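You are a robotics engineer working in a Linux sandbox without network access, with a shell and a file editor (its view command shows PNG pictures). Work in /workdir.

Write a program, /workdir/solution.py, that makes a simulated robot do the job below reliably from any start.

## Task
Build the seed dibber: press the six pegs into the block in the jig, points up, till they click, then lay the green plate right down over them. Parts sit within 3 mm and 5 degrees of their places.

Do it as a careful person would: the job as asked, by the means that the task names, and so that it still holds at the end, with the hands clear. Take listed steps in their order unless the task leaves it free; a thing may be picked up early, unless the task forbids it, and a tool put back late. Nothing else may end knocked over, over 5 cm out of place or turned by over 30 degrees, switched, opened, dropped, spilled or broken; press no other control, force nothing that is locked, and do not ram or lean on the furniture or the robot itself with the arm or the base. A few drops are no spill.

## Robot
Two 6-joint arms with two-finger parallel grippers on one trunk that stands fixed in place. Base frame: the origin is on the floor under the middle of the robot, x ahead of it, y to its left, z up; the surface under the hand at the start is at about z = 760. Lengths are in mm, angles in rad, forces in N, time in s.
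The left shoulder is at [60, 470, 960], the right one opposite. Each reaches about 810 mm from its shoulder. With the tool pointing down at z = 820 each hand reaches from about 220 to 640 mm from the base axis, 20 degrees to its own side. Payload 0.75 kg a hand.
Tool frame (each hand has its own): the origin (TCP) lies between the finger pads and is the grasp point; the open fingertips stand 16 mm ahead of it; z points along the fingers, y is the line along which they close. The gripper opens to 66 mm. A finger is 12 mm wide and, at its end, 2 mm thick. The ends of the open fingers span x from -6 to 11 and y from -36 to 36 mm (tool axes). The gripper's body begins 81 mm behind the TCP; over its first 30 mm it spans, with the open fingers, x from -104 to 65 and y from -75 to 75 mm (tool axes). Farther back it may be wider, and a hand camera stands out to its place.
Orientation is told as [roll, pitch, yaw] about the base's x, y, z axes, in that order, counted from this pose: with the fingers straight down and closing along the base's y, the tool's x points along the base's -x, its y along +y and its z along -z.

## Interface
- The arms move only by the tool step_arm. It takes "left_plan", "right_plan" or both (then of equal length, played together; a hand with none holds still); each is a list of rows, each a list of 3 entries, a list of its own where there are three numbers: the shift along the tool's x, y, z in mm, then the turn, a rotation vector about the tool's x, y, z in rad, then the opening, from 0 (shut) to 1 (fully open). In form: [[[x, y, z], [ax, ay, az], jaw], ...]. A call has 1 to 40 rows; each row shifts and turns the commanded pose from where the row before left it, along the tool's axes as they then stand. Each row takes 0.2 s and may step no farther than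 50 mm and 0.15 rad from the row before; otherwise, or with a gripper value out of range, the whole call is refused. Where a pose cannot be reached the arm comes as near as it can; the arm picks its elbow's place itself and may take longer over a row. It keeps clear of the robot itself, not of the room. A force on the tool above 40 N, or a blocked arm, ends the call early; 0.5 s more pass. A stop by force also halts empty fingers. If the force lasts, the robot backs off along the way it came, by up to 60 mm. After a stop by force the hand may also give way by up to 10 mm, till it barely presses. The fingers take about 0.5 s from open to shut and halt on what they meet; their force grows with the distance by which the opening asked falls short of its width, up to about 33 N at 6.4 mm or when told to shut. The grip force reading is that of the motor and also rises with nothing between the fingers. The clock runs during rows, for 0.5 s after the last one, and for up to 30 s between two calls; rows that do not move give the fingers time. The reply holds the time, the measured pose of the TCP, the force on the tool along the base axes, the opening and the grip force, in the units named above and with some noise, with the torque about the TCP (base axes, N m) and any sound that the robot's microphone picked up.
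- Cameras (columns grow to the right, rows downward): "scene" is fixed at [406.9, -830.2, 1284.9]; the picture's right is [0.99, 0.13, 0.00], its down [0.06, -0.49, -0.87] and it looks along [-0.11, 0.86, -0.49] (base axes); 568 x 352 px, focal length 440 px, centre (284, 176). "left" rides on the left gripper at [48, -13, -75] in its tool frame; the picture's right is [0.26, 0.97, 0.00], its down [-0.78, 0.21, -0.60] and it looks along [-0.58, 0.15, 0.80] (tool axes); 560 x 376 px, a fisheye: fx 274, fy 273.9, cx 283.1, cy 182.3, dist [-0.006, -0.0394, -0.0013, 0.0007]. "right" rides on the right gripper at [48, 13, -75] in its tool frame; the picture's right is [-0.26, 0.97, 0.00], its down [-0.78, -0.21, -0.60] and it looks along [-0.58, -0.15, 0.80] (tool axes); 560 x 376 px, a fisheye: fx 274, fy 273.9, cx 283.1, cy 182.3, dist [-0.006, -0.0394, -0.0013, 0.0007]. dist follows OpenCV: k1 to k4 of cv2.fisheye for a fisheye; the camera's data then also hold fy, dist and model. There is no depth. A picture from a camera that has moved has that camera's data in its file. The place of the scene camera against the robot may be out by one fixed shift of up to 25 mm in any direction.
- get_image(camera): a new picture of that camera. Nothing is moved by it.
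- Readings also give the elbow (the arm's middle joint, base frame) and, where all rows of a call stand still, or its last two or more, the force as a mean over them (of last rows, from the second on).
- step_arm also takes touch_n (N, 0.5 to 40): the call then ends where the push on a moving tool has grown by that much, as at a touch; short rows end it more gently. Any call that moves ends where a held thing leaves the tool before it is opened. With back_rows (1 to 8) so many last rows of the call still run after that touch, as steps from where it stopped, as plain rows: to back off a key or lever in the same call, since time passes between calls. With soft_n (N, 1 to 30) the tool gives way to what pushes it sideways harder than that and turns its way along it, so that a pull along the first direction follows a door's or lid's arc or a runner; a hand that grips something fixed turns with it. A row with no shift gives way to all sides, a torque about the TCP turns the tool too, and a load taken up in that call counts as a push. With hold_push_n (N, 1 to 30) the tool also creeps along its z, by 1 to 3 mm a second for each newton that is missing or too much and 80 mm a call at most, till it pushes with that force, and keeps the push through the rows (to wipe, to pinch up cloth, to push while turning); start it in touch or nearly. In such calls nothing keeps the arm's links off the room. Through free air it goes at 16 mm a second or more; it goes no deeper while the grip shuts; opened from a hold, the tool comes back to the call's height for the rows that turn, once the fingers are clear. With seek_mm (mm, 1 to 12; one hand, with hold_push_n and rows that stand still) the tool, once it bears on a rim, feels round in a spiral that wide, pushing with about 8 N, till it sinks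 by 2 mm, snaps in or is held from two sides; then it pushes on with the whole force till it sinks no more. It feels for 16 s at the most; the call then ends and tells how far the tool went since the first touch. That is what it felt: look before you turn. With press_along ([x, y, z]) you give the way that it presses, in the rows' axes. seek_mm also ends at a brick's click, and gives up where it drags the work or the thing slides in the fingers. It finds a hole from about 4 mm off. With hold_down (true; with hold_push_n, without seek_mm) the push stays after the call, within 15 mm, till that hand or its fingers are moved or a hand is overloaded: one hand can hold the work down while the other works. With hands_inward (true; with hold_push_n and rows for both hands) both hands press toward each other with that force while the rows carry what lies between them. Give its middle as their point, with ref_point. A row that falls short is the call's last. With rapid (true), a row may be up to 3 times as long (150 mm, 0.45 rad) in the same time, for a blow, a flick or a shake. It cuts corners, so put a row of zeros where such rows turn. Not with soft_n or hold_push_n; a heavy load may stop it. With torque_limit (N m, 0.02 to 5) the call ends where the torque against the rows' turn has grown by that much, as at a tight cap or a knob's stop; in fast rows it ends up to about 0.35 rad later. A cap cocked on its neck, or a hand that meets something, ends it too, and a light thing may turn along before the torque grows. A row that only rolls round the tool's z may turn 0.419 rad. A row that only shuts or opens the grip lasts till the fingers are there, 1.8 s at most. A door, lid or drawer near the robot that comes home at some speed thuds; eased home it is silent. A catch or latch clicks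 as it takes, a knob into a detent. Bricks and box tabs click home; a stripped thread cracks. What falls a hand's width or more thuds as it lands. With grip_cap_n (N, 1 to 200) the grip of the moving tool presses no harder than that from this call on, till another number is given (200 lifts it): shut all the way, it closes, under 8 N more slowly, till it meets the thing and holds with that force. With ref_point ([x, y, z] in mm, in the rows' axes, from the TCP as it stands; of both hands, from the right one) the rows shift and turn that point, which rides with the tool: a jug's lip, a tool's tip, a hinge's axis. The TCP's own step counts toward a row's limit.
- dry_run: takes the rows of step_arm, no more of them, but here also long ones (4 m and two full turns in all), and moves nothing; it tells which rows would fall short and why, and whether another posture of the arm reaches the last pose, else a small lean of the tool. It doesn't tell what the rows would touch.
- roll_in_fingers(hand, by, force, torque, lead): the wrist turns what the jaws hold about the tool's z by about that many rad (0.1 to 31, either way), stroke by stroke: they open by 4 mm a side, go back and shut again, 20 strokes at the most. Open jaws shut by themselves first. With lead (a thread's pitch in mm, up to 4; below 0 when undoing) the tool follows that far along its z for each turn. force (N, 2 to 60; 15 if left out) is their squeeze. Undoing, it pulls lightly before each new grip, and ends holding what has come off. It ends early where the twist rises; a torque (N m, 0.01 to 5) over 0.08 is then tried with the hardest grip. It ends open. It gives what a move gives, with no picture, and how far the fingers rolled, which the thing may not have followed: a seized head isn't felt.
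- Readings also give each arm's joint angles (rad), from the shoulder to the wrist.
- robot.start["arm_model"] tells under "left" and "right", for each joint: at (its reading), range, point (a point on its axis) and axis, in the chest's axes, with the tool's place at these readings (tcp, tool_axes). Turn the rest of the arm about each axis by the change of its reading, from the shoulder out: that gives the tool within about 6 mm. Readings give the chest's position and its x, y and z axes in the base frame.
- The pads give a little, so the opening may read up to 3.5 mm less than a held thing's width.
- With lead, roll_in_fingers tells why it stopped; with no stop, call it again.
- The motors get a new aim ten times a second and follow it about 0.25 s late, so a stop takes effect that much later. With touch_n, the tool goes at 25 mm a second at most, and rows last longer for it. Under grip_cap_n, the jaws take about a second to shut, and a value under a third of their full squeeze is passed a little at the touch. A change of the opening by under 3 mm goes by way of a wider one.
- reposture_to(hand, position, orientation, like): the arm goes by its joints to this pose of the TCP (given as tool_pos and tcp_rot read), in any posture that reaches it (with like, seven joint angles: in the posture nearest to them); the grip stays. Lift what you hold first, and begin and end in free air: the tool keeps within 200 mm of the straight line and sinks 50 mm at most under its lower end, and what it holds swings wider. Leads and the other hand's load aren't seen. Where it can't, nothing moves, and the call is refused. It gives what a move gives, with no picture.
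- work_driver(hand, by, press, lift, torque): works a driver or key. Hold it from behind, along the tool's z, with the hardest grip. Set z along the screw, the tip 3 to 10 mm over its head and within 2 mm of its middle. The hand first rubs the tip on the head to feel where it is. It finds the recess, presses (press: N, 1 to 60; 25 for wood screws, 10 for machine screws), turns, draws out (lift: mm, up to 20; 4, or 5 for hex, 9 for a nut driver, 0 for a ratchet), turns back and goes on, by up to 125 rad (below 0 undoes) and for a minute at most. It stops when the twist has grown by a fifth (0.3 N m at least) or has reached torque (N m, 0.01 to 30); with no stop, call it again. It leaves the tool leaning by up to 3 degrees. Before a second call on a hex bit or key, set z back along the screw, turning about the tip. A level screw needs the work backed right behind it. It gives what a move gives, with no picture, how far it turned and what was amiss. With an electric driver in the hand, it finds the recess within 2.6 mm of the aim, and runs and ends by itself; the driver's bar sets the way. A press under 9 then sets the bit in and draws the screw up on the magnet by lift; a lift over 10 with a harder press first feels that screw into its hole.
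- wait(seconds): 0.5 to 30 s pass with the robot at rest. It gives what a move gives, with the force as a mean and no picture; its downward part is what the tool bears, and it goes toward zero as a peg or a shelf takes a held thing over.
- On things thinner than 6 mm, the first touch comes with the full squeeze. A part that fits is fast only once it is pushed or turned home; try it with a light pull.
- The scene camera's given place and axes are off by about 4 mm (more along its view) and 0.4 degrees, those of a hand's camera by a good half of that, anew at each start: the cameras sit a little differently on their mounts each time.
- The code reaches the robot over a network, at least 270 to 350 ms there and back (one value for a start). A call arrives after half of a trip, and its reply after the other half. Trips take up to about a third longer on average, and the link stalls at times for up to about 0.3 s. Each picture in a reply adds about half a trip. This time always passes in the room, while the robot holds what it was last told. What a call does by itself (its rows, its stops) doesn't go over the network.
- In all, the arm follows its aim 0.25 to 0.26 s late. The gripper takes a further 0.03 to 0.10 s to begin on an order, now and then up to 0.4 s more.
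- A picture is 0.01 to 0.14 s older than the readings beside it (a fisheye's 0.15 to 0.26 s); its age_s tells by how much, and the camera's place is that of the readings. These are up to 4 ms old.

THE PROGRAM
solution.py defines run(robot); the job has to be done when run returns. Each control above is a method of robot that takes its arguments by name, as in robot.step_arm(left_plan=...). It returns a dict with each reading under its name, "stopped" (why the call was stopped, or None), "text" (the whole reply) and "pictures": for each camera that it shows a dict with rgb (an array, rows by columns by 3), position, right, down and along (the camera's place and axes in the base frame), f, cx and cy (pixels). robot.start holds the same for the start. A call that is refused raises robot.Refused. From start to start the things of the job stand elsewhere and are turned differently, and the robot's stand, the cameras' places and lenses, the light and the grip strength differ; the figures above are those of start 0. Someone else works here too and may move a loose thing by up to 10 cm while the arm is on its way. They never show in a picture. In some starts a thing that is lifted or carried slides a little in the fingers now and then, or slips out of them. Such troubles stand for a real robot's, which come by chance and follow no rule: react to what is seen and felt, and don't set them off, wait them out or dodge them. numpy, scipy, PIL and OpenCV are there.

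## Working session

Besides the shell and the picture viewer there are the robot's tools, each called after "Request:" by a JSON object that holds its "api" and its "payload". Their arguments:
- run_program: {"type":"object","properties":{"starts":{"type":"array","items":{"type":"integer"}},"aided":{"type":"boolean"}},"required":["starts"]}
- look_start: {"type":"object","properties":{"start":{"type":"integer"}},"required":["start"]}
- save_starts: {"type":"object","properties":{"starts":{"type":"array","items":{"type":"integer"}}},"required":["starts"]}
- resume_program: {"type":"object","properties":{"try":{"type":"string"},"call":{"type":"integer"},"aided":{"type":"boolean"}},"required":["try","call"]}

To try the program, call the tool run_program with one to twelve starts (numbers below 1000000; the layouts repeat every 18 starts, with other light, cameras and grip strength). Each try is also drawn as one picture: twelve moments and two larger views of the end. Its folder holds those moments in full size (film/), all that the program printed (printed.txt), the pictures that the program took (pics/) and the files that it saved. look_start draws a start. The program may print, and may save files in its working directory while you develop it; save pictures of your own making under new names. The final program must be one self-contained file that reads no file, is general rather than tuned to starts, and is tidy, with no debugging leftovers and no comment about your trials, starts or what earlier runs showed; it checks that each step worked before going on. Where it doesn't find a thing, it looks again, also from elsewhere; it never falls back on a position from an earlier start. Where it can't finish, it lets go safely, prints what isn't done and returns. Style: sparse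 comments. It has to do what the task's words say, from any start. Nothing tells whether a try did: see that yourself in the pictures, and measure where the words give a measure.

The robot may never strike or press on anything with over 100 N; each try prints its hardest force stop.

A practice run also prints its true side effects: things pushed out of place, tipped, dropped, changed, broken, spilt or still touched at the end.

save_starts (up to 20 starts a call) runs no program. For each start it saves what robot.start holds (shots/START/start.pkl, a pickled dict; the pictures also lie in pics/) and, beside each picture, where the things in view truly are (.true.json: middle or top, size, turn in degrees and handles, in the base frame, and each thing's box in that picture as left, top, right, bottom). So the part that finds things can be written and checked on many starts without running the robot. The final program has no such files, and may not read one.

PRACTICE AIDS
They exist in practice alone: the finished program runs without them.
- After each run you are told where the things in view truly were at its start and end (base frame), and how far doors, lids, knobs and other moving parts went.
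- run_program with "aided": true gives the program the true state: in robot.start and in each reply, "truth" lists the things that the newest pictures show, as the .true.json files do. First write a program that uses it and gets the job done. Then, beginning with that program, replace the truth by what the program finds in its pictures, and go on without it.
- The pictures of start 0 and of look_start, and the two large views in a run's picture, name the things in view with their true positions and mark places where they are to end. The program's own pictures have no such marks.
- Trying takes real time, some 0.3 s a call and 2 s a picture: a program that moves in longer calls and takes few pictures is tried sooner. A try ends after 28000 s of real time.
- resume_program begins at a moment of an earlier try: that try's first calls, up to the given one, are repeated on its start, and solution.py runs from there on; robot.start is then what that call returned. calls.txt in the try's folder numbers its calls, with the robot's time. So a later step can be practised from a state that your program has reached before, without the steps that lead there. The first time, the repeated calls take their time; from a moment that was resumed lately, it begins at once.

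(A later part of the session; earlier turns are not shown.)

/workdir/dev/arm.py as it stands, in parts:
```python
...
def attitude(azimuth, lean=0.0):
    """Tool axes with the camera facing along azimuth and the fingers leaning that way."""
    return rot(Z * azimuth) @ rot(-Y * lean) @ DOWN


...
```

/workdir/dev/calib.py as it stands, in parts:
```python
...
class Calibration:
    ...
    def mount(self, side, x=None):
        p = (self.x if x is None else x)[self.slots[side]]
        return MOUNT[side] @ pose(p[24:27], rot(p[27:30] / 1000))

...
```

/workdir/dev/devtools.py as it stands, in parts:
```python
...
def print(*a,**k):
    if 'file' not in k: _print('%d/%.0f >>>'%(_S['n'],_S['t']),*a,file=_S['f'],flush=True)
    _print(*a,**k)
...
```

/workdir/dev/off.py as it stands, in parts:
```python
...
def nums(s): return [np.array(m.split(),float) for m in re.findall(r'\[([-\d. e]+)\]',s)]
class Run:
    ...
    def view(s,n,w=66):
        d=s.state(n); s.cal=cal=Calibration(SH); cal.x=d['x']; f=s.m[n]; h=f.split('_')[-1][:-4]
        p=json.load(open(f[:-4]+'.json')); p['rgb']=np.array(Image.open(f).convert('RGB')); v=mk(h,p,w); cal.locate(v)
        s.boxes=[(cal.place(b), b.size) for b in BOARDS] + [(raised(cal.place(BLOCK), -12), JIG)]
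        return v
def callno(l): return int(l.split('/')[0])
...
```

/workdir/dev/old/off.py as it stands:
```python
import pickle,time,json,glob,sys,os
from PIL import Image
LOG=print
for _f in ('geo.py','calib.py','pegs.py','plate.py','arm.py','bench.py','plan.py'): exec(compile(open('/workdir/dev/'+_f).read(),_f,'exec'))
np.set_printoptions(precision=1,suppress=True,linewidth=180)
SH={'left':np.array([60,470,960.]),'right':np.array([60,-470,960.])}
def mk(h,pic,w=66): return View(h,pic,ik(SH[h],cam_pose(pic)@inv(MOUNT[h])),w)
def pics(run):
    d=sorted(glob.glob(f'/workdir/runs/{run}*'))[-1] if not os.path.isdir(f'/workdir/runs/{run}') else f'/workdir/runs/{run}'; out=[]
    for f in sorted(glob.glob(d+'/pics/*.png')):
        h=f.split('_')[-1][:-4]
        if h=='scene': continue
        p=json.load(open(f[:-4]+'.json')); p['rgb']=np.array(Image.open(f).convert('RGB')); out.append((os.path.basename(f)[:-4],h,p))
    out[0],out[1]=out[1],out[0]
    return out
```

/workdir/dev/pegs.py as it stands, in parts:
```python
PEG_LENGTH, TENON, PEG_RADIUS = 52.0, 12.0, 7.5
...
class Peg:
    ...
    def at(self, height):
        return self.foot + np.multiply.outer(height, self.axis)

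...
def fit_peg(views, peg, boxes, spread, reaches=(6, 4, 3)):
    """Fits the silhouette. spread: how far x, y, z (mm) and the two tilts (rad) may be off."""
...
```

View /workdir/pics/m1.png

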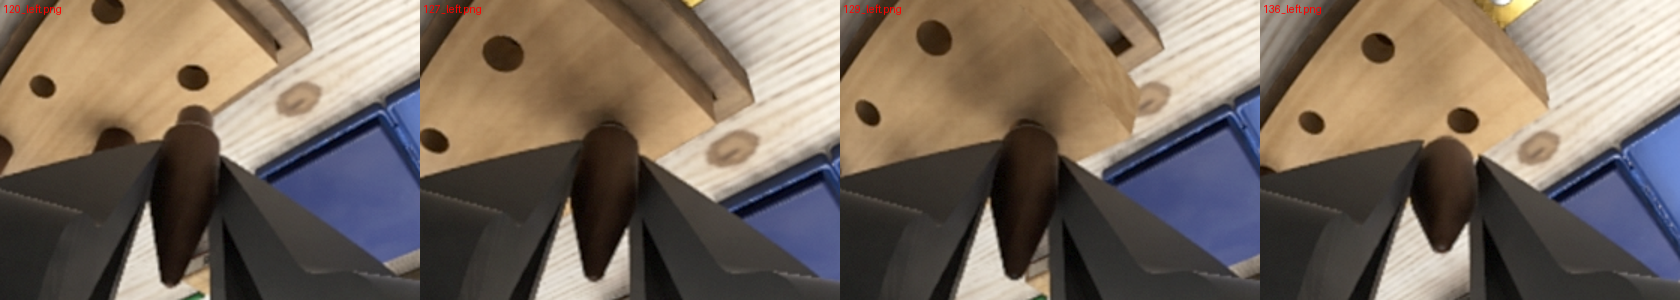

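```bash
cd /workdir/dev; export OMP_NUM_THREADS=1; cat > t33.py <<'E'
exec(open('off.py').read())
LOG=lambda *a:0
FULL=PEG_PARTS; SHORT=(((10,5.0),(TENON,5.0)),FULL[1])
def close_view(view,mount):
    close = copy.copy(view); clear = np.zeros(view.img.shape[:2], np.uint8)
    close.cam, close.cache = mount, {"masks": (clear + 1, clear), "darkest": 10}
    return close
cases=[]
for r in sum((runs(a) for a in sys.argv[1:]),[]):
    R=Run(r); state=None
    for i,l in enumerate(R.log):
        if ' plan ' in l: lean=float(l.split('lean ')[1].split()[0]); state=None
        if ' entered ' in l: ent=nums(l)[0]
        if ' press ' in l: state=int(l.split()[2]); pz=nums(l)[0][2]
        if '  held ' in l:
            if state is None: air=callno(l)
            else: cases.append((r,air,callno(l),lean,nums(l)[0],state,ent,pz))
            state=None
pickle.dump(cases,open('/tmp/inhole.pkl','wb'))
for r,air,n,lean,foot,state,ent,pz in cases:
    R=Run(r); v=R.view(n,13.5); c=close_view(v,R.cal.mount(v.side)); ex=Peg(foot,attitude(0,math.radians(lean)).T@Z); o=''
    ang=lambda f: round(math.degrees(math.atan2(np.cross(ex.axis,f.axis)[1],ex.axis@f.axis)))
    for PEG_PARTS in (FULL,SHORT):
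        for turn in (.004,.08):
            fits={s:fit_peg([c],Peg(ex.at(-s),ex.axis),[],(2,.6,1.5,.003,turn),(12,6,3)) for s in (0,5,-5)}
            f=fits[max(fits,key=lambda s:fits[s].support-.7*abs(s))]
            o+=' |%5.1f %3d n%2d'%((f.at(22)-ex.at(22))@ex.axis,ang(f),f.support)
    raw=-ent[2]+1-pz if state==7 else 8.5-pz
    print('%s %4s %3d l%3.0f %2dN ent %4.1f raw %4.1f'%(r[1:3],r[9:],n,lean,state,-ent[2],raw),o)
E
python3 t33.py '023_*' '027_*' '028_*'
```

```text
23   21 103 l 20  7N ent  3.1 raw  6.6  | -0.4   0 n23 |  0.6  -4 n24 | -0.4   0 n23 |  0.6  -4 n24
23   21 124 l 25  7N ent  3.3 raw  7.2  | -0.4   0 n15 |  0.1  -3 n15 |  0.0   0 n15 |  0.4  -3 n14
23   23  77 l 60  7N ent -0.2 raw -0.3  |  0.1   0 n54 |  0.1   1 n54 | -0.2   0 n29 | -0.0   1 n29
23   23 117 l 30  7N ent  1.2 raw  1.8  |  0.3   0 n31 |  1.0  -2 n33 |  0.3   0 n25 |  0.3   0 n24
23   23 124 l 30  7N ent  1.1 raw  1.0  |  0.2   0 n33 | -0.0  -1 n29 |  0.0   0 n25 |  0.0   0 n25
23   23 147 l 25  7N ent  3.3 raw  8.2  |  0.8   0 n13 |  1.1  -1 n14 |  0.8   0 n13 |  1.1  -1 n14
23   24 117 l 30  7N ent  2.2 raw  6.5  |  1.6   0 n24 |  1.5   0 n24 |  1.6   0 n22 |  1.3   1 n23
23   24 142 l 55  7N ent  1.4 raw  5.0  | -1.8   0 n36 | -1.7   1 n38 | -1.8   0 n32 | -1.8   1 n30
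23   32  42 l  0 16N ent  5.5 raw 14.5  | -0.3   0 n 6 |  2.6  -6 n18 | -0.3   0 n 6 |  2.6  -6 n18
23   32  70 l  0 16N ent  4.2 raw 16.2  |  0.1   0 n 6 |  6.5  -5 n17 |  0.1   0 n 6 |  6.5  -5 n17
23   32 100 l 10 16N ent  3.9 raw 15.8  |  1.6   0 n10 |  7.7  -7 n24 |  1.6   0 n10 |  7.7  -7 n24
23   32 128 l  5 16N ent  5.4 raw 16.1  |  4.8   0 n14 |  5.3  -4 n18 |  4.8   0 n14 |  5.3  -4 n18
23   32 157 l-10 16N ent  4.2 raw 15.4  |  2.1   0 n 7 |  2.5  -2 n10 |  2.1   0 n 7 |  2.5  -2 n10
23   32 186 l 50  7N ent  2.9 raw  6.7  | -0.1   0 n31 | -0.2  -2 n32 | -0.1   0 n28 | -0.2  -2 n27
23   33  85 l 10  7N ent  3.4 raw  7.0  | -0.0   0 n 9 |  0.7  -8 n22 | -0.0   0 n 9 |  0.7  -8 n22
23   33 143 l 30  7N ent  3.6 raw  7.7  |  0.1   0 n21 |  0.3  -3 n24 |  0.1   0 n21 |  0.3  -3 n24
23   33 164 l 25  7N ent  2.5 raw  6.4  | -0.4   0 n15 |  0.2  -3 n17 | -0.4   0 n15 |  0.2  -3 n17
23   37  79 l 10 17N ent  5.5 raw 13.7  |  5.3   0 n14 |  4.3  -8 n20 |  5.3   0 n14 |  4.3  -8 n20
23   37 111 l 20  7N ent  3.5 raw  5.9  | -0.8   0 n24 |  0.4  -4 n26 | -0.8   0 n24 |  0.4  -4 n26
23   37 117 l 20 17N ent  3.5 raw 13.7  |  1.6   0 n18 |  2.5  -8 n24 |  1.6   0 n18 |  2.5  -8 n24
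23   37 148 l 15 16N ent  4.2 raw 14.8  |  4.8   0 n13 |  5.0  -3 n13 |  4.8   0 n13 |  5.0  -3 n13
27 1013  78 l 60  7N ent  0.8 raw  7.1  | -0.0   0 n47 | -0.0  -1 n47 | -0.1   0 n33 | -0.1   1 n33
27 1018 111 l 25  7N ent  3.5 raw  7.6  |  0.3   0 n13 |  0.2   0 n14 |  0.3   0 n13 |  0.2   0 n14
27 1018 131 l 15  7N ent  3.0 raw  5.9  | -0.2   0 n13 |  0.3  -2 n13 | -0.2   0 n13 |  0.3  -2 n13
27 1023  58 l 25 17N ent  4.6 raw 14.2  |  2.8   0 n13 |  5.2  -9 n24 |  2.8   0 n13 |  5.2  -9 n24
27 1023  92 l 10 17N ent  4.2 raw 14.4  |  1.1   0 n10 |  3.6  -8 n21 |  1.1   0 n10 |  3.6  -8 n21
27 1023 123 l 25 17N ent  4.0 raw 14.1  |  5.1   0 n18 |  4.4  -6 n22 |  5.1   0 n18 |  4.4  -6 n22
27 1023 171 l 30  7N ent  3.1 raw  7.1  |  1.0   0 n13 |  1.1 -10 n24 |  1.0   0 n13 |  0.6  -9 n23
27 1023 213 l 25  7N ent  2.5 raw  6.1  | -0.1   0 n17 |  0.0  -1 n16 | -0.1   0 n17 |  0.0  -1 n16
27 1023 218 l 25 16N ent  2.5 raw 14.6  |  4.4   0 n13 |  4.5  -4 n15 |  4.4   0 n13 |  4.5  -4 n15
27 1031  45 l  0  7N ent  3.7 raw  6.0  |  0.1   0 n24 |  0.4   0 n24 |  0.1   0 n24 |  0.4   0 n24
27 1031 138 l 25  7N ent  3.5 raw  9.0  | -0.2   0 n14 |  0.0  -1 n16 | -0.2   0 n14 |  0.0  -1 n16
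27 1034  97 l 20  7N ent  1.1 raw  1.2  |  0.4   0 n38 | -0.1   2 n39 |  0.4   0 n31 | -0.1   2 n33
27 1034 104 l 20  7N ent  0.5 raw  0.8  | -0.0   0 n38 | -0.3   1 n38 | -0.0   0 n32 | -0.4   1 n32
27 1034 111 l 20  7N ent  0.4 raw  4.0  |  0.1   0 n36 | -0.1   1 n36 |  0.1   0 n33 | -0.1   1 n32
27 1034 132 l 15  7N ent  1.6 raw  7.2  | -0.7   0 n17 |  0.3  -2 n16 | -0.7   0 n18 |  0.2  -2 n16
27 1035  43 l 10 16N ent  3.8 raw 15.6  |  6.4   0 n17 |  5.8  -9 n29 |  6.4   0 n17 |  5.8  -9 n29
27 1035  72 l 20  7N ent  3.4 raw  7.9  | -0.2   0 n27 |  0.5  -3 n28 | -0.2   0 n27 |  0.5  -3 n28
27 1035  77 l 20 16N ent  3.4 raw 19.0  |  8.3   0 n19 |  8.3  -9 n27 |  8.3   0 n19 |  8.3  -9 n27
27 1035 110 l 10 16N ent  4.0 raw 16.7  | -0.3   0 n 7 |  6.1  -7 n18 | -0.3   0 n 7 |  6.1  -7 n18
27 1037 111 l 25  7N ent  0.5 raw  4.7  | -1.0   0 n28 |  0.2  -5 n30 | -0.6   0 n23 |  0.2  -5 n30
27 1037 117 l 25 17N ent  0.5 raw 11.0  | -0.2   0 n13 |  1.1 -10 n25 | -0.2   0 n13 |  1.1 -10 n25
27 1054  41 l 20  7N ent  3.4 raw  6.8  | -1.5   0 n19 | -0.2  -5 n19 | -1.5   0 n19 |  1.1  -8 n24
27 1054  82 l 10 16N ent  5.0 raw 15.1  |  4.7   0 n14 |  3.0  -7 n19 |  4.7   0 n14 |  3.0  -7 n19
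27 1054 115 l 20 17N ent  6.3 raw 14.4  |  4.8   0 n17 |  5.1  -7 n27 |  4.8   0 n17 |  5.1  -7 n27
27 1054 146 l 25  7N ent  0.7 raw  8.2  | -0.4   0 n13 |  0.5  -5 n15 | -0.4   0 n13 |  0.5  -5 n15
27 1054 150 l 25 12N ent  0.7 raw 14.8  |  4.0   0 n11 |  4.3  -4 n14 |  4.0   0 n11 |  4.3  -4 n14
27 1054 183 l 15  7N ent  0.7 raw  9.3  |  0.7   0 n 7 |  0.4  -3 n 6 |  0.7   0 n 7 |  0.4  -3 n 6
28 1023  54 l 25 16N ent  3.9 raw 17.1  |  8.0   0 n19 |  7.9  -7 n22 |  8.0   0 n19 |  7.9  -7 n22
28 1023  86 l 10 12N ent  4.1 raw 15.2  |  1.0   0 n 8 |  4.2 -11 n20 |  1.0   0 n 8 |  4.2 -11 n20
28 1023 119 l 25 17N ent  5.5 raw 14.6  |  5.6   0 n16 |  4.9  -7 n20 |  5.6   0 n16 |  4.9  -7 n20
28 1023 168 l 30  7N ent  2.5 raw  6.7  |  0.2   0 n18 |  0.6  -5 n22 |  0.2   0 n18 |  0.6  -5 n22
28 1023 173 l 30 16N ent  2.5 raw 14.8  |  4.6   0 n16 |  4.7 -11 n17 |  4.6   0 n16 |  4.7 -11 n17
28 1023 205 l 25  7N ent  2.7 raw  6.7  |  0.6   0 n12 |  6.9  11 n17 |  0.6   0 n12 |  0.2   2 n13
28   41  41 l  0  7N ent  3.7 raw  6.2  | -0.5   0 n25 | -0.3   0 n25 | -0.5   0 n26 | -0.3   0 n26
28   41  79 l 60  7N ent  0.2 raw  0.5  |  0.1   0 n59 |  0.0  -1 n59 | -0.0   0 n33 | -0.1  -1 n32
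28   41  86 l 60  7N ent  3.1 raw  7.0  | -0.0   0 n46 | -0.1  -1 n44 | -0.0   0 n34 | -0.1  -2 n34
28   41 144 l 30  7N ent  3.2 raw  6.9  |  0.2   0 n20 |  0.6  -2 n20 |  0.2   0 n20 |  0.6  -2 n20
28   42 151 l 55  7N ent  1.9 raw  5.7  |  0.0   0 n33 |  0.1   2 n35 | -0.0   0 n29 |  0.1   1 n30
28   43  44 l 25  7N ent  3.4 raw  6.1  | -0.0   0 n22 |  0.3  -2 n26 | -0.0   0 n22 |  0.3  -2 n26
28   43  65 l  0  7N ent  1.2 raw  6.5  |  0.7   0 n23 |  0.4   0 n22 |  0.7   0 n25 |  0.5   0 n23
28   43 132 l 25  7N ent  3.4 raw  7.1  |  0.2   0 n14 |  0.2  -8 n15 |  0.2   0 n14 |  0.2  -8 n15
28   43 137 l 25 16N ent  3.4 raw 14.6  |  5.4   0 n16 |  5.5  -6 n18 |  5.4   0 n16 |  5.5  -6 n18
28   43 170 l 15  7N ent  2.9 raw  7.0  | -1.7   0 n14 | -0.1  -4 n13 | -1.7   0 n14 | -0.1  -4 n13
28   43 174 l 15 12N ent  2.9 raw 16.9  |  5.4   0 n13 |  5.8  -5 n17 |  5.4   0 n13 |  5.8  -5 n17
28   44  42 l  0  7N ent  3.5 raw  6.7  | -1.4   0 n22 |  0.4  -2 n25 | -1.3   0 n24 |  0.3  -2 n27
28   44 101 l 20  7N ent  1.1 raw  2.3  | -4.1   0 n30 |  0.2  -5 n35 | -0.9   0 n27 |  0.5  -5 n27
28   44 107 l 20 17N ent  1.1 raw 19.8  |  3.3   0 n10 |  7.9  -7 n18 |  3.3   0 n10 |  7.9  -7 n18
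28   44 156 l 15  7N ent -0.5 raw  7.2  |  0.1   0 n17 | -0.0   0 n17 |  0.2   0 n17 | -0.1   1 n17
28   45  43 l 10 16N ent  4.1 raw 17.4  |  9.2   0 n21 |  8.9  -6 n22 |  9.2   0 n21 |  8.9  -6 n22
28   45  70 l 20  7N ent  3.6 raw  6.5  |  0.1   0 n27 |  0.5  -2 n25 |  0.1   0 n26 |  0.6  -2 n25
28   45  96 l 15 16N ent  4.0 raw 16.9  |  7.5   0 n12 |  7.9  -5 n14 |  7.5   0 n12 |  7.9  -5 n14
28   45 127 l 10 16N ent  4.2 raw 15.7  | -0.1   0 n 8 |  7.1  -7 n19 | -0.1   0 n 8 |  7.1  -7 n19
28   45 157 l 20 16N ent  4.4 raw 15.7  |  2.3   0 n11 |  3.1  -6 n20 |  2.3   0 n11 |  3.1  -6 n20
28   45 187 l  5 16N ent  4.4 raw 15.4  |  0.3   0 n 5 |  7.3  -5 n13 |  0.3   0 n 5 |  7.3  -5 n13
28   46  41 l 20  7N ent  3.5 raw  8.2  |  2.1   0 n24 |  2.2   0 n23 |  2.1   0 n22 |  2.1   0 n22
28   46 102 l 20  7N ent  3.4 raw  6.4  | -1.8   0 n23 |  0.4  -7 n28 | -1.8   0 n24 |  0.3  -7 n28
28   47  63 l  0  7N ent  3.7 raw  7.0  | -1.8   0 n22 | -0.2  -2 n23 | -1.7   0 n22 | -0.2  -2 n24
28   47 117 l 25  7N ent  3.8 raw  8.3  |  0.2   0 n24 |  0.3  -1 n24 |  0.2   0 n24 |  0.3  -1 n24
28   48  93 l 20  7N ent  3.3 raw  7.2  | -1.1   0 n24 |  0.1  -4 n26 | -1.1   0 n24 |  0.1  -4 n26
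28   49  42 l  0  7N ent  3.8 raw  6.7  | -1.1   0 n19 | -0.3  -2 n20 | -1.1   0 n19 | -0.3  -2 n20
28   49  98 l-25  7N ent  1.8 raw  7.1  | -1.7   0 n11 | -0.1   5 n12 | -1.7   0 n11 | -0.1   5 n12
28   49 102 l-25 12N ent  1.8 raw 16.1  | -1.2   0 n15 | -1.1  -1 n15 | -1.2   0 n15 | -1.1  -1 n15
28   50 134 l 50  7N ent  3.2 raw  6.0  |  0.2   0 n37 |  0.2  -3 n35 |  0.2   0 n27 |  0.2  -3 n26
28   50 140 l 50 17N ent  3.2 raw 11.0  |  0.7   0 n21 |  0.6  -5 n22 |  0.7   0 n20 |  0.6  -6 n22
```

```bash
cd /workdir/dev; wc -l *.py | tail -50; cat b.sh; cat job.py
```

```text
    16 e4.py
    79 e5.py
    34 e6.py
    52 e7.py
    18 e8.py
    17 e9.py
     4 ed.py
    14 exp7.py
    16 exp8.py
   150 geo.py
   342 job.py
    10 mont.py
     6 ms.py
    43 off.py
   237 pegs.py
     5 pic.py
   134 plan.py
    81 plate.py
     6 rs.py
    43 stress.py
    11 t10.py
    22 t11.py
    16 t12.py
    17 t13.py
     5 t14.py
    12 t15.py
    13 t16.py
    15 t17.py
    11 t18.py
    17 t19.py
    27 t20.py
    17 t21.py
    14 t22.py
    10 t23.py
    26 t24.py
     7 t25.py
    13 t26.py
    33 t27.py
    14 t28.py
    18 t29.py
    14 t30.py
    15 t31.py
     9 t32.py
    29 t33.py
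     9 t5.py
     6 t6.py
    14 t7.py
    30 t8.py
     7 t9.py
  2786 total
#!/bin/bash
# usage: b.sh [run_dir call [extra.py]]
cd /workdir/dev; cat geo.py calib.py pegs.py plate.py arm.py bench.py plan.py job.py devtools.py $3 > ../solution.py
[ -n "$1" ] && echo "RESUME=('$1',$2)" >> ../solution.py
python3 -m py_compile ../solution.py; rm -rf ../__pycache__; date


MAX_SETBACKS, ENTERED = 14, 3.8
# Aims round a hole, x away from the shoulder. They fall a little short, as pressing drags the peg outward.
AIMS = np.vstack([0 * X, -1.8 * circle(6)[[0, 2, 4, 3, 1, 5]], -3.3 * circle(8)]) - 0.4 * X


@contextlib.contextmanager
def reported():
    """Prints what went wrong in a step, so that the job can go on or end in order."""
    try:
        yield
    except Exception as trouble:
        print("Setback:", trouble if isinstance(trouble, Setback) else repr(trouble))
        LOG(__import__("traceback").format_exc() if not isinstance(trouble, Setback) else "")


class Job(Bench):
    variety, laid, done = 0.0, False, False

    def confirm(self, view, peg):
        """Checks from above the peg that things are still as the plan has them."""
        for gone in [p for p in self.pegs if absent(view, p, self.boxes)]:
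            self.lose(gone)
            raise Setback("a peg is no longer where it was")
        if peg.tilt > 50:
            this, other = (refit_peg(view, p, self.boxes) or p for p in (peg, peg.reversed()))
            if clearly_best(this, [other]) is other:
                self.pegs[self.pegs.index(peg)] = self.at_rest(other)
                raise Setback("the peg lies the other way round")

    def pick(self, arm, peg, grip):
        self.travel(arm, peg.frame() @ grip, AJAR)
        view, seen = self.snap(arm), peg
        self.confirm(view, peg)
        for _ in range(4):
            seen = refit_peg(view, seen, self.boxes)
            if seen is None:
                self.lose(peg)
                raise Setback("the peg is not seen where it was")
            options = np.array([seen.frame() @ grip @ pose(X * d) for d in (0, -1, 1, -2, 2)])
            goal = options[np.minimum(self.clearance(options), 3.5).argmax()] if peg.upright else raised(options[0], 0.8)
            miss = arm.tool[:3, 3] - goal[:3, 3]
            LOG("pick", seen.foot - peg.foot, getattr(seen, "support", 0), round(getattr(seen, "share", 0), 2), miss)
            if norm(miss[:2]) < 2.5 and -3 < miss[2] < (3.5 if peg.upright else 1.5):
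                break
            arm.approach(goal, 1.8, 2)
            view = arm.view()
        arm.grip(0)
        if not 11.5 < arm.opening < 16.5:
            self.lose(peg)
            raise Setback("the fingers did not close on the peg")
        self.pegs.remove(peg)
        held, arm.source = seen.moved(inv(arm.tool)), arm.tool
        arm.hold(Peg(held.foot * [1, 0, 1], held.axis * [1, 0, 1]))

    def gauge(self, arm, view):
        if arm.opening < 5:
            raise Setback("the peg has left the fingers")
        before = arm.held
        arm.hold(held_peg(view, self.cal.mount(arm.side), before))
        if before.axis @ arm.held.axis < math.cos(0.35):
            raise Setback("the peg has turned in the fingers")

    def aim(self, arm, place, grip, height=0.0):
        """The tool pose that has the held peg that high over the place."""
        R = (place.frame() @ grip)[:3, :3]
        R = rot(np.cross(R @ arm.held.axis, place.axis)) @ R
        return pose(place.foot + Z * height - R @ arm.held.foot, R)

    def let_go(self, arm, opening=AJAR):
        arm.relax()
        arm.grip(opening)

    def put(self, arm, place, hole, grip):
        self.travel(arm, self.aim(arm, place, grip))
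        if hole is None:
            self.gauge(arm, self.snap(arm))
            arm.approach(self.aim(arm, place, grip, 4), 3)
            arm.move(self.aim(arm, place, grip, -2), 1.5)
        else:
            self.insert(arm, hole, grip)
        standing = arm.held.moved(arm.tool)
        self.let_go(arm)
        if hole is None or hole[0] is RACK:
            self.pegs.append(self.at_rest(standing))

    def has_sunk(self, arm, board):
        """Whether the peg has gone into the hole, rather than slid or turned in the fingers."""
        before = arm.held
        self.gauge(arm, arm.view())
        straight = before.axis @ arm.held.axis > math.cos(0.1)
        arm.hold(Peg(before.at((arm.held.foot - before.foot) @ before.axis), before.axis))
        LOG("nudged", round(arm.depth_in(board), 1), straight)
        return straight and arm.depth_in(board) > ENTERED

    def find_hole(self, arm, hole, grip):
        """Sets the peg down lightly at one aim after the other, till it sinks in."""
        board, clicks = hole[0], arm.clicks

        def sunk(depth):
            seat = self.seat(*hole)
            return pose(rot(Z * arm.bearing(seat.foot)) @ offset) @ self.aim(arm, seat, grip, TENON - depth)
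        for offset in AIMS:
            arm.move(sunk(-32), 8)
            self.cal.loosen(board, 1.0)
            self.gauge(arm, self.snap(arm))
            if self.clearance(sunk(6)[None])[0] < -0.5:
                raise Setback("the peg has slid too far in the fingers")
            arm.approach(sunk(-3), 1.1)
            arm.move(sunk(8), 1.6)
            LOG("entered", apply(arm.tool, arm.held.foot) - self.seat(*hole).at(TENON), arm.reply[arm.side + "_contact_force"], offset)
            if arm.depth_in(board) > ENTERED:
                return
            nudge = sunk(arm.depth_in(board) + 1)
            if norm(arm.tool[:2, 3] - nudge[:2, 3]) < 2.5:
                arm.press(nudge, (4, 7))
                if arm.clicks > clicks or self.has_sunk(arm, board):
                    return
        raise Setback("the peg did not find its hole")

    def insert(self, arm, hole, grip):
        (board, i), clicks = hole, arm.clicks
        self.find_hole(arm, hole, grip)
        if board is BLOCK:
            if arm.clicks == clicks:
                found = Peg(np.r_[apply(arm.tool, arm.held.foot)[:2], BLOCK.top - 8.5])
                arm.press(self.aim(arm, found, grip), (6, 12, 16, 17))
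            if arm.clicks > clicks:
                self.clicked.add(i)
            else:
                arm.relax()
                self.gauge(arm, arm.view())
                if arm.depth_in(BLOCK) < ENTERED:
                    raise Setback("the peg did not go into its hole")
            self.filled.add(i)

    def peg_in_block(self, i, views):
        seat = self.seat(BLOCK, i)
        peg = fit_peg(views, Peg(seat.at(2)), self.boxes, (1.5, 1.5, 3, 0.02, 0.02), (9, 5, 3))
        LOG("measure", i, peg.foot - seat.foot, peg.axis * 57.3, peg.support, peg.share)
        if peg.support < 12 or peg.share < 0.3:
            self.filled.remove(i)
            self.lost.append(seat.foot)
            raise Setback("the peg is not in its hole")
        return peg

    def press_home(self, i):
        """Takes the peg by its cone, where the fingers can't slide, and presses till it clicks."""
        arm, grip = Planner(self).grip_in_block(i)
        clicks = arm.clicks
        self.travel(arm, self.seat(BLOCK, i).frame() @ grip, AJAR)
        self.cal.loosen(BLOCK, 1.0)
        view = self.snap(arm)
        foot = view.on_plane(view.pixels(self.peg_in_block(i, [view]).at(TENON)), BLOCK.top + 3)
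        goal = raised(Peg(foot).frame() @ grip, 5)
        arm.approach(goal, 1.3)
        arm.grip(0)
        if arm.opening > 5:
            arm.press(goal, (8, 14, 18, 22, 26))
        self.let_go(arm)
        if arm.clicks == clicks and self.peg_in_block(i, self.block_views()).at(TENON)[2] > BLOCK.top + 1.5:
            raise Setback("the peg did not click")
        self.clicked.add(i)

    def block_views(self):
        return [self.look(self.right, self.plate_seat[:3, 3], turn, 0.25, 190) for turn in (1.0, -1.0)]

    @property
    def plate_seat(self):
        return raised(self.cal.place(BLOCK), PLATE.size[2])

    def laying(self, arm, grips):
        """For grips on the plate, the tool's poses that lay it either way round, and their costs."""
        tools = np.array([self.plate_seat @ pose(R=rot(Z * turn)) @ grips for turn in (0, math.pi)])
        return tools, arm.strain(tools) + arm.strain(raised(tools, 55))

    def plate_grip(self):
        shapes = np.array(list(itertools.product(range(-30, 31, 15), (15, 12, 10, 8, 6), (0, math.pi), LEANS[9:-9])))
        grips = np.array([pose([x, 0, 4.9 * abs(math.sin(lean)) - depth], attitude(spin, lean)) @ pose(-FINGERTIP)
                          for x, depth, spin, lean in shapes])
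        tools = self.plate @ grips
        base = abs(shapes[:, 0]) / 3 + 60 / shapes[:, 1] + 30 * shapes[:, 3] ** 2 + self.variety * np.random.random(len(grips))
        base += 8 * np.maximum(2 - self.clearance(tools, OPEN, self.boxes[:-1]), 0)
        costs = np.array([base + arm.strain(tools) + arm.strain(raised(tools, 65)) + self.laying(arm, grips)[1].min(0)
                          for arm in self.arms])
        if not np.isfinite(costs).any():
            raise Setback("the plate is out of reach")
        arm, grip = np.unravel_index(costs.argmin(), costs.shape)
        LOG("plate grip", SIDES[arm], shapes[grip], costs.min())
        return self.arms[arm], grips[grip]

    def take_plate(self):
        self.search_plate()
        arm, grip = self.plate_grip()
        self.travel(arm, self.plate @ grip, OPEN)
        for height in (22, 0):
            seen = refit_plate(arm.view(), self.plate)
            if seen is None or norm(seen[:3, 3] - self.plate[:3, 3]) > 15:
                raise Setback("the plate is not seen where it was")
            LOG("plate", seen[:3, 3], np.degrees(rotvec(seen[:3, :3])))
            self.plate = seen
            arm.approach(raised(seen @ grip, height), 2.0, 2)
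        arm.grip(0)
        if not -5 < arm.opening - PLATE.size[1] < 2:
            raise Setback("the fingers did not close on the plate")
        if self.rest is None and abs(self.plate[2, 3] - PLATE.top) < 5:
            self.rest = raised(self.plate, -PLATE.size[2])
        arm.plate, arm.source = inv(arm.tool) @ self.plate, arm.tool
        arm.plate[1, 3] = 0
        arm.load = apply(arm.plate, np.array(list(itertools.product((-0.5, 0.5), (-0.5, 0.5), [-1]))) * PLATE.size)

    def lay_plate(self, arm):
        tools, costs = self.laying(arm, inv(arm.plate))
        way = (costs + 0.5 * abs(self.cal.joints(arm.side, tools) - arm.q).max(1)).argmin()

        def over(height):
            return raised(self.laying(arm, inv(arm.plate))[0][way], height)
        self.travel(arm, over(0))
        for look in range(4):
            seen = refit_plate(arm.view(), arm.tool @ arm.plate)
            LOG("held plate", arm.plate[:3, 3], None if seen is None else (inv(arm.tool) @ seen)[:3, 3], arm.opening)
            if arm.opening < PLATE.size[1] - 8:
                raise Setback("the plate has left the fingers")
            if seen is not None:
                arm.plate = inv(arm.tool) @ seen
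            if look and norm(arm.tool[:3, 3] - over(45)[:3, 3]) < 3:
                break
            arm.approach(over(45), 1.5, 2)
        arm.move(over(20), 2.5)
        if arm.tool[2, 3] > over(28)[2, 3]:
            raise Setback("the plate rests on the points of the pegs")
        tips = apply(over(0), hand_points(PLATE.size[1]))[:, 2].min()
        arm.move(over(max(BLOCK.top - tips, -2)), 2)
        LOG("lowered", arm.tool[:3, 3] - over(0)[:3, 3], BLOCK.top - tips)
        self.let_go(arm, OPEN)
        self.plate, self.laid = self.plate_seat, True

    def plate_gap(self):
        """How far the plate's highest corner stands above where it belongs."""
        views, seat, pegs = self.block_views(), self.plate_seat, [self.seat(BLOCK, i) for i in range(6)]
        fits = [fit_plate(views, guess, (2, 2, 10, 5, 5, 1), pegs) for guess in rivals(seat)]
        T, share = max(fits, key=lambda fit: fit[1])
        LOG("laid", T[:3, 3] - seat[:3, 3], np.degrees(rotvec(T[:3, :3] @ seat[:3, :3].T)), round(share, 2))
        if share < 0.25 or norm(T[:2, 3] - seat[:2, 3]) > 6:
            self.laid = False
            raise Setback("the plate is not over the pegs")
        return T[2, 3] - seat[2, 3] + abs(T[2, :2]) @ PLATE.size[:2] / 2

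    def press_plate(self):
        """Presses on the plate with the shut fingers, between the pegs of each half."""
        for x in (-20, 20):
            tools = np.array([self.plate_seat @ pose(X * x, attitude(spin, 0)) @ pose(-FINGERTIP)
                              for spin in np.arange(4) * math.pi / 2])
            arm = min(self.arms, key=lambda a: a.strain(tools).min())
            goal = tools[arm.strain(tools).argmin()]
            self.travel(arm, goal, 0)
            arm.approach(raised(goal, 36), 1.5)
            for height in (24, 12, 0):
                arm.move(raised(goal, height), 2.5)
                if arm.tool[2, 3] > goal[2, 3] + height + 8:
                    break
            else:
                arm.press(goal, [6])

    def step(self):
        """Does the next thing that the state of the job calls for."""
        for arm in self.arms:
            if arm.held:
                return self.put(arm, *Planner(self, arm.held).place_for_held(arm))
            if arm.plate is not None:
                return self.lay_plate(arm)
        if self.filled - self.clicked:
            self.press_home(min(self.filled - self.clicked))
        elif self.missing and (self.lost or not self.pegs):
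            self.search_pegs(8 if self.pegs else None)
            if self.missing and not self.pegs:
                raise Setback("a peg was not found")
        elif self.pegs:
            arm, peg, grip, destination = Planner(self).next_move()
            self.pick(arm, peg, grip)
            self.put(arm, *destination)
        elif not self.laid:
            self.take_plate()
        elif self.plate_gap() > 2.2:
            self.press_plate()
            raise Setback("the plate was not right down")
        else:
            self.done = True

    def recover(self, arm):
        """Finds out what the hand still holds, and opens it if that is nothing."""
        if arm.jaw:
            return
        arm.grip(0)
        if arm.opening < 5:
            if arm.held:
                self.lost += [arm.tool[:3, 3], arm.source[:3, 3]]
            if arm.plate is not None:
                self.laid = norm(arm.tool[:2, 3] - self.plate_seat[:2, 3]) < 50
            self.rise(arm)
        if arm.opening < 5 or not len(arm.load):
            arm.grip(min(OPEN, max(AJAR, arm.opening + 12)))

    def build(self):
        for setbacks in range(MAX_SETBACKS):
            self.variety = min(0.5 * setbacks, 3)
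            with reported():
                for arm in self.arms:
                    self.recover(arm)
                if not self.cal.settled:
                    self.survey()
                CHECKPOINT(self)
                while not self.done:
                    self.step()
                    CHECKPOINT(self)
                return

    def withdraw(self, arm):
        """Puts back what the hand still holds, and takes it out of the way."""
        with reported():
            self.recover(arm)
            if len(arm.load):
                self.travel(arm, arm.source)
                arm.approach(raised(arm.source, 1), 2)
        with reported():
            if len(arm.load):
                self.let_go(arm, AJAR if arm.held else OPEN)
            self.park(arm)

    def undone(self):
        counts = ((6 - len(self.filled), "not in the block"), (len(self.filled - self.clicked), "not clicked home"))
        notes = ["%d peg(s) %s" % count for count in counts if count[0]]
        return notes + ["the plate is not confirmed to be right down" if self.laid else "the plate is not laid"]


def run(robot):
    job = Job(robot)
    job.build()
    for arm in sorted(job.arms, key=lambda a: a in job.parked):
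        job.withdraw(arm)
    print("The dibber is built." if job.done else "Not done: " + "; ".join(job.undone()))
```

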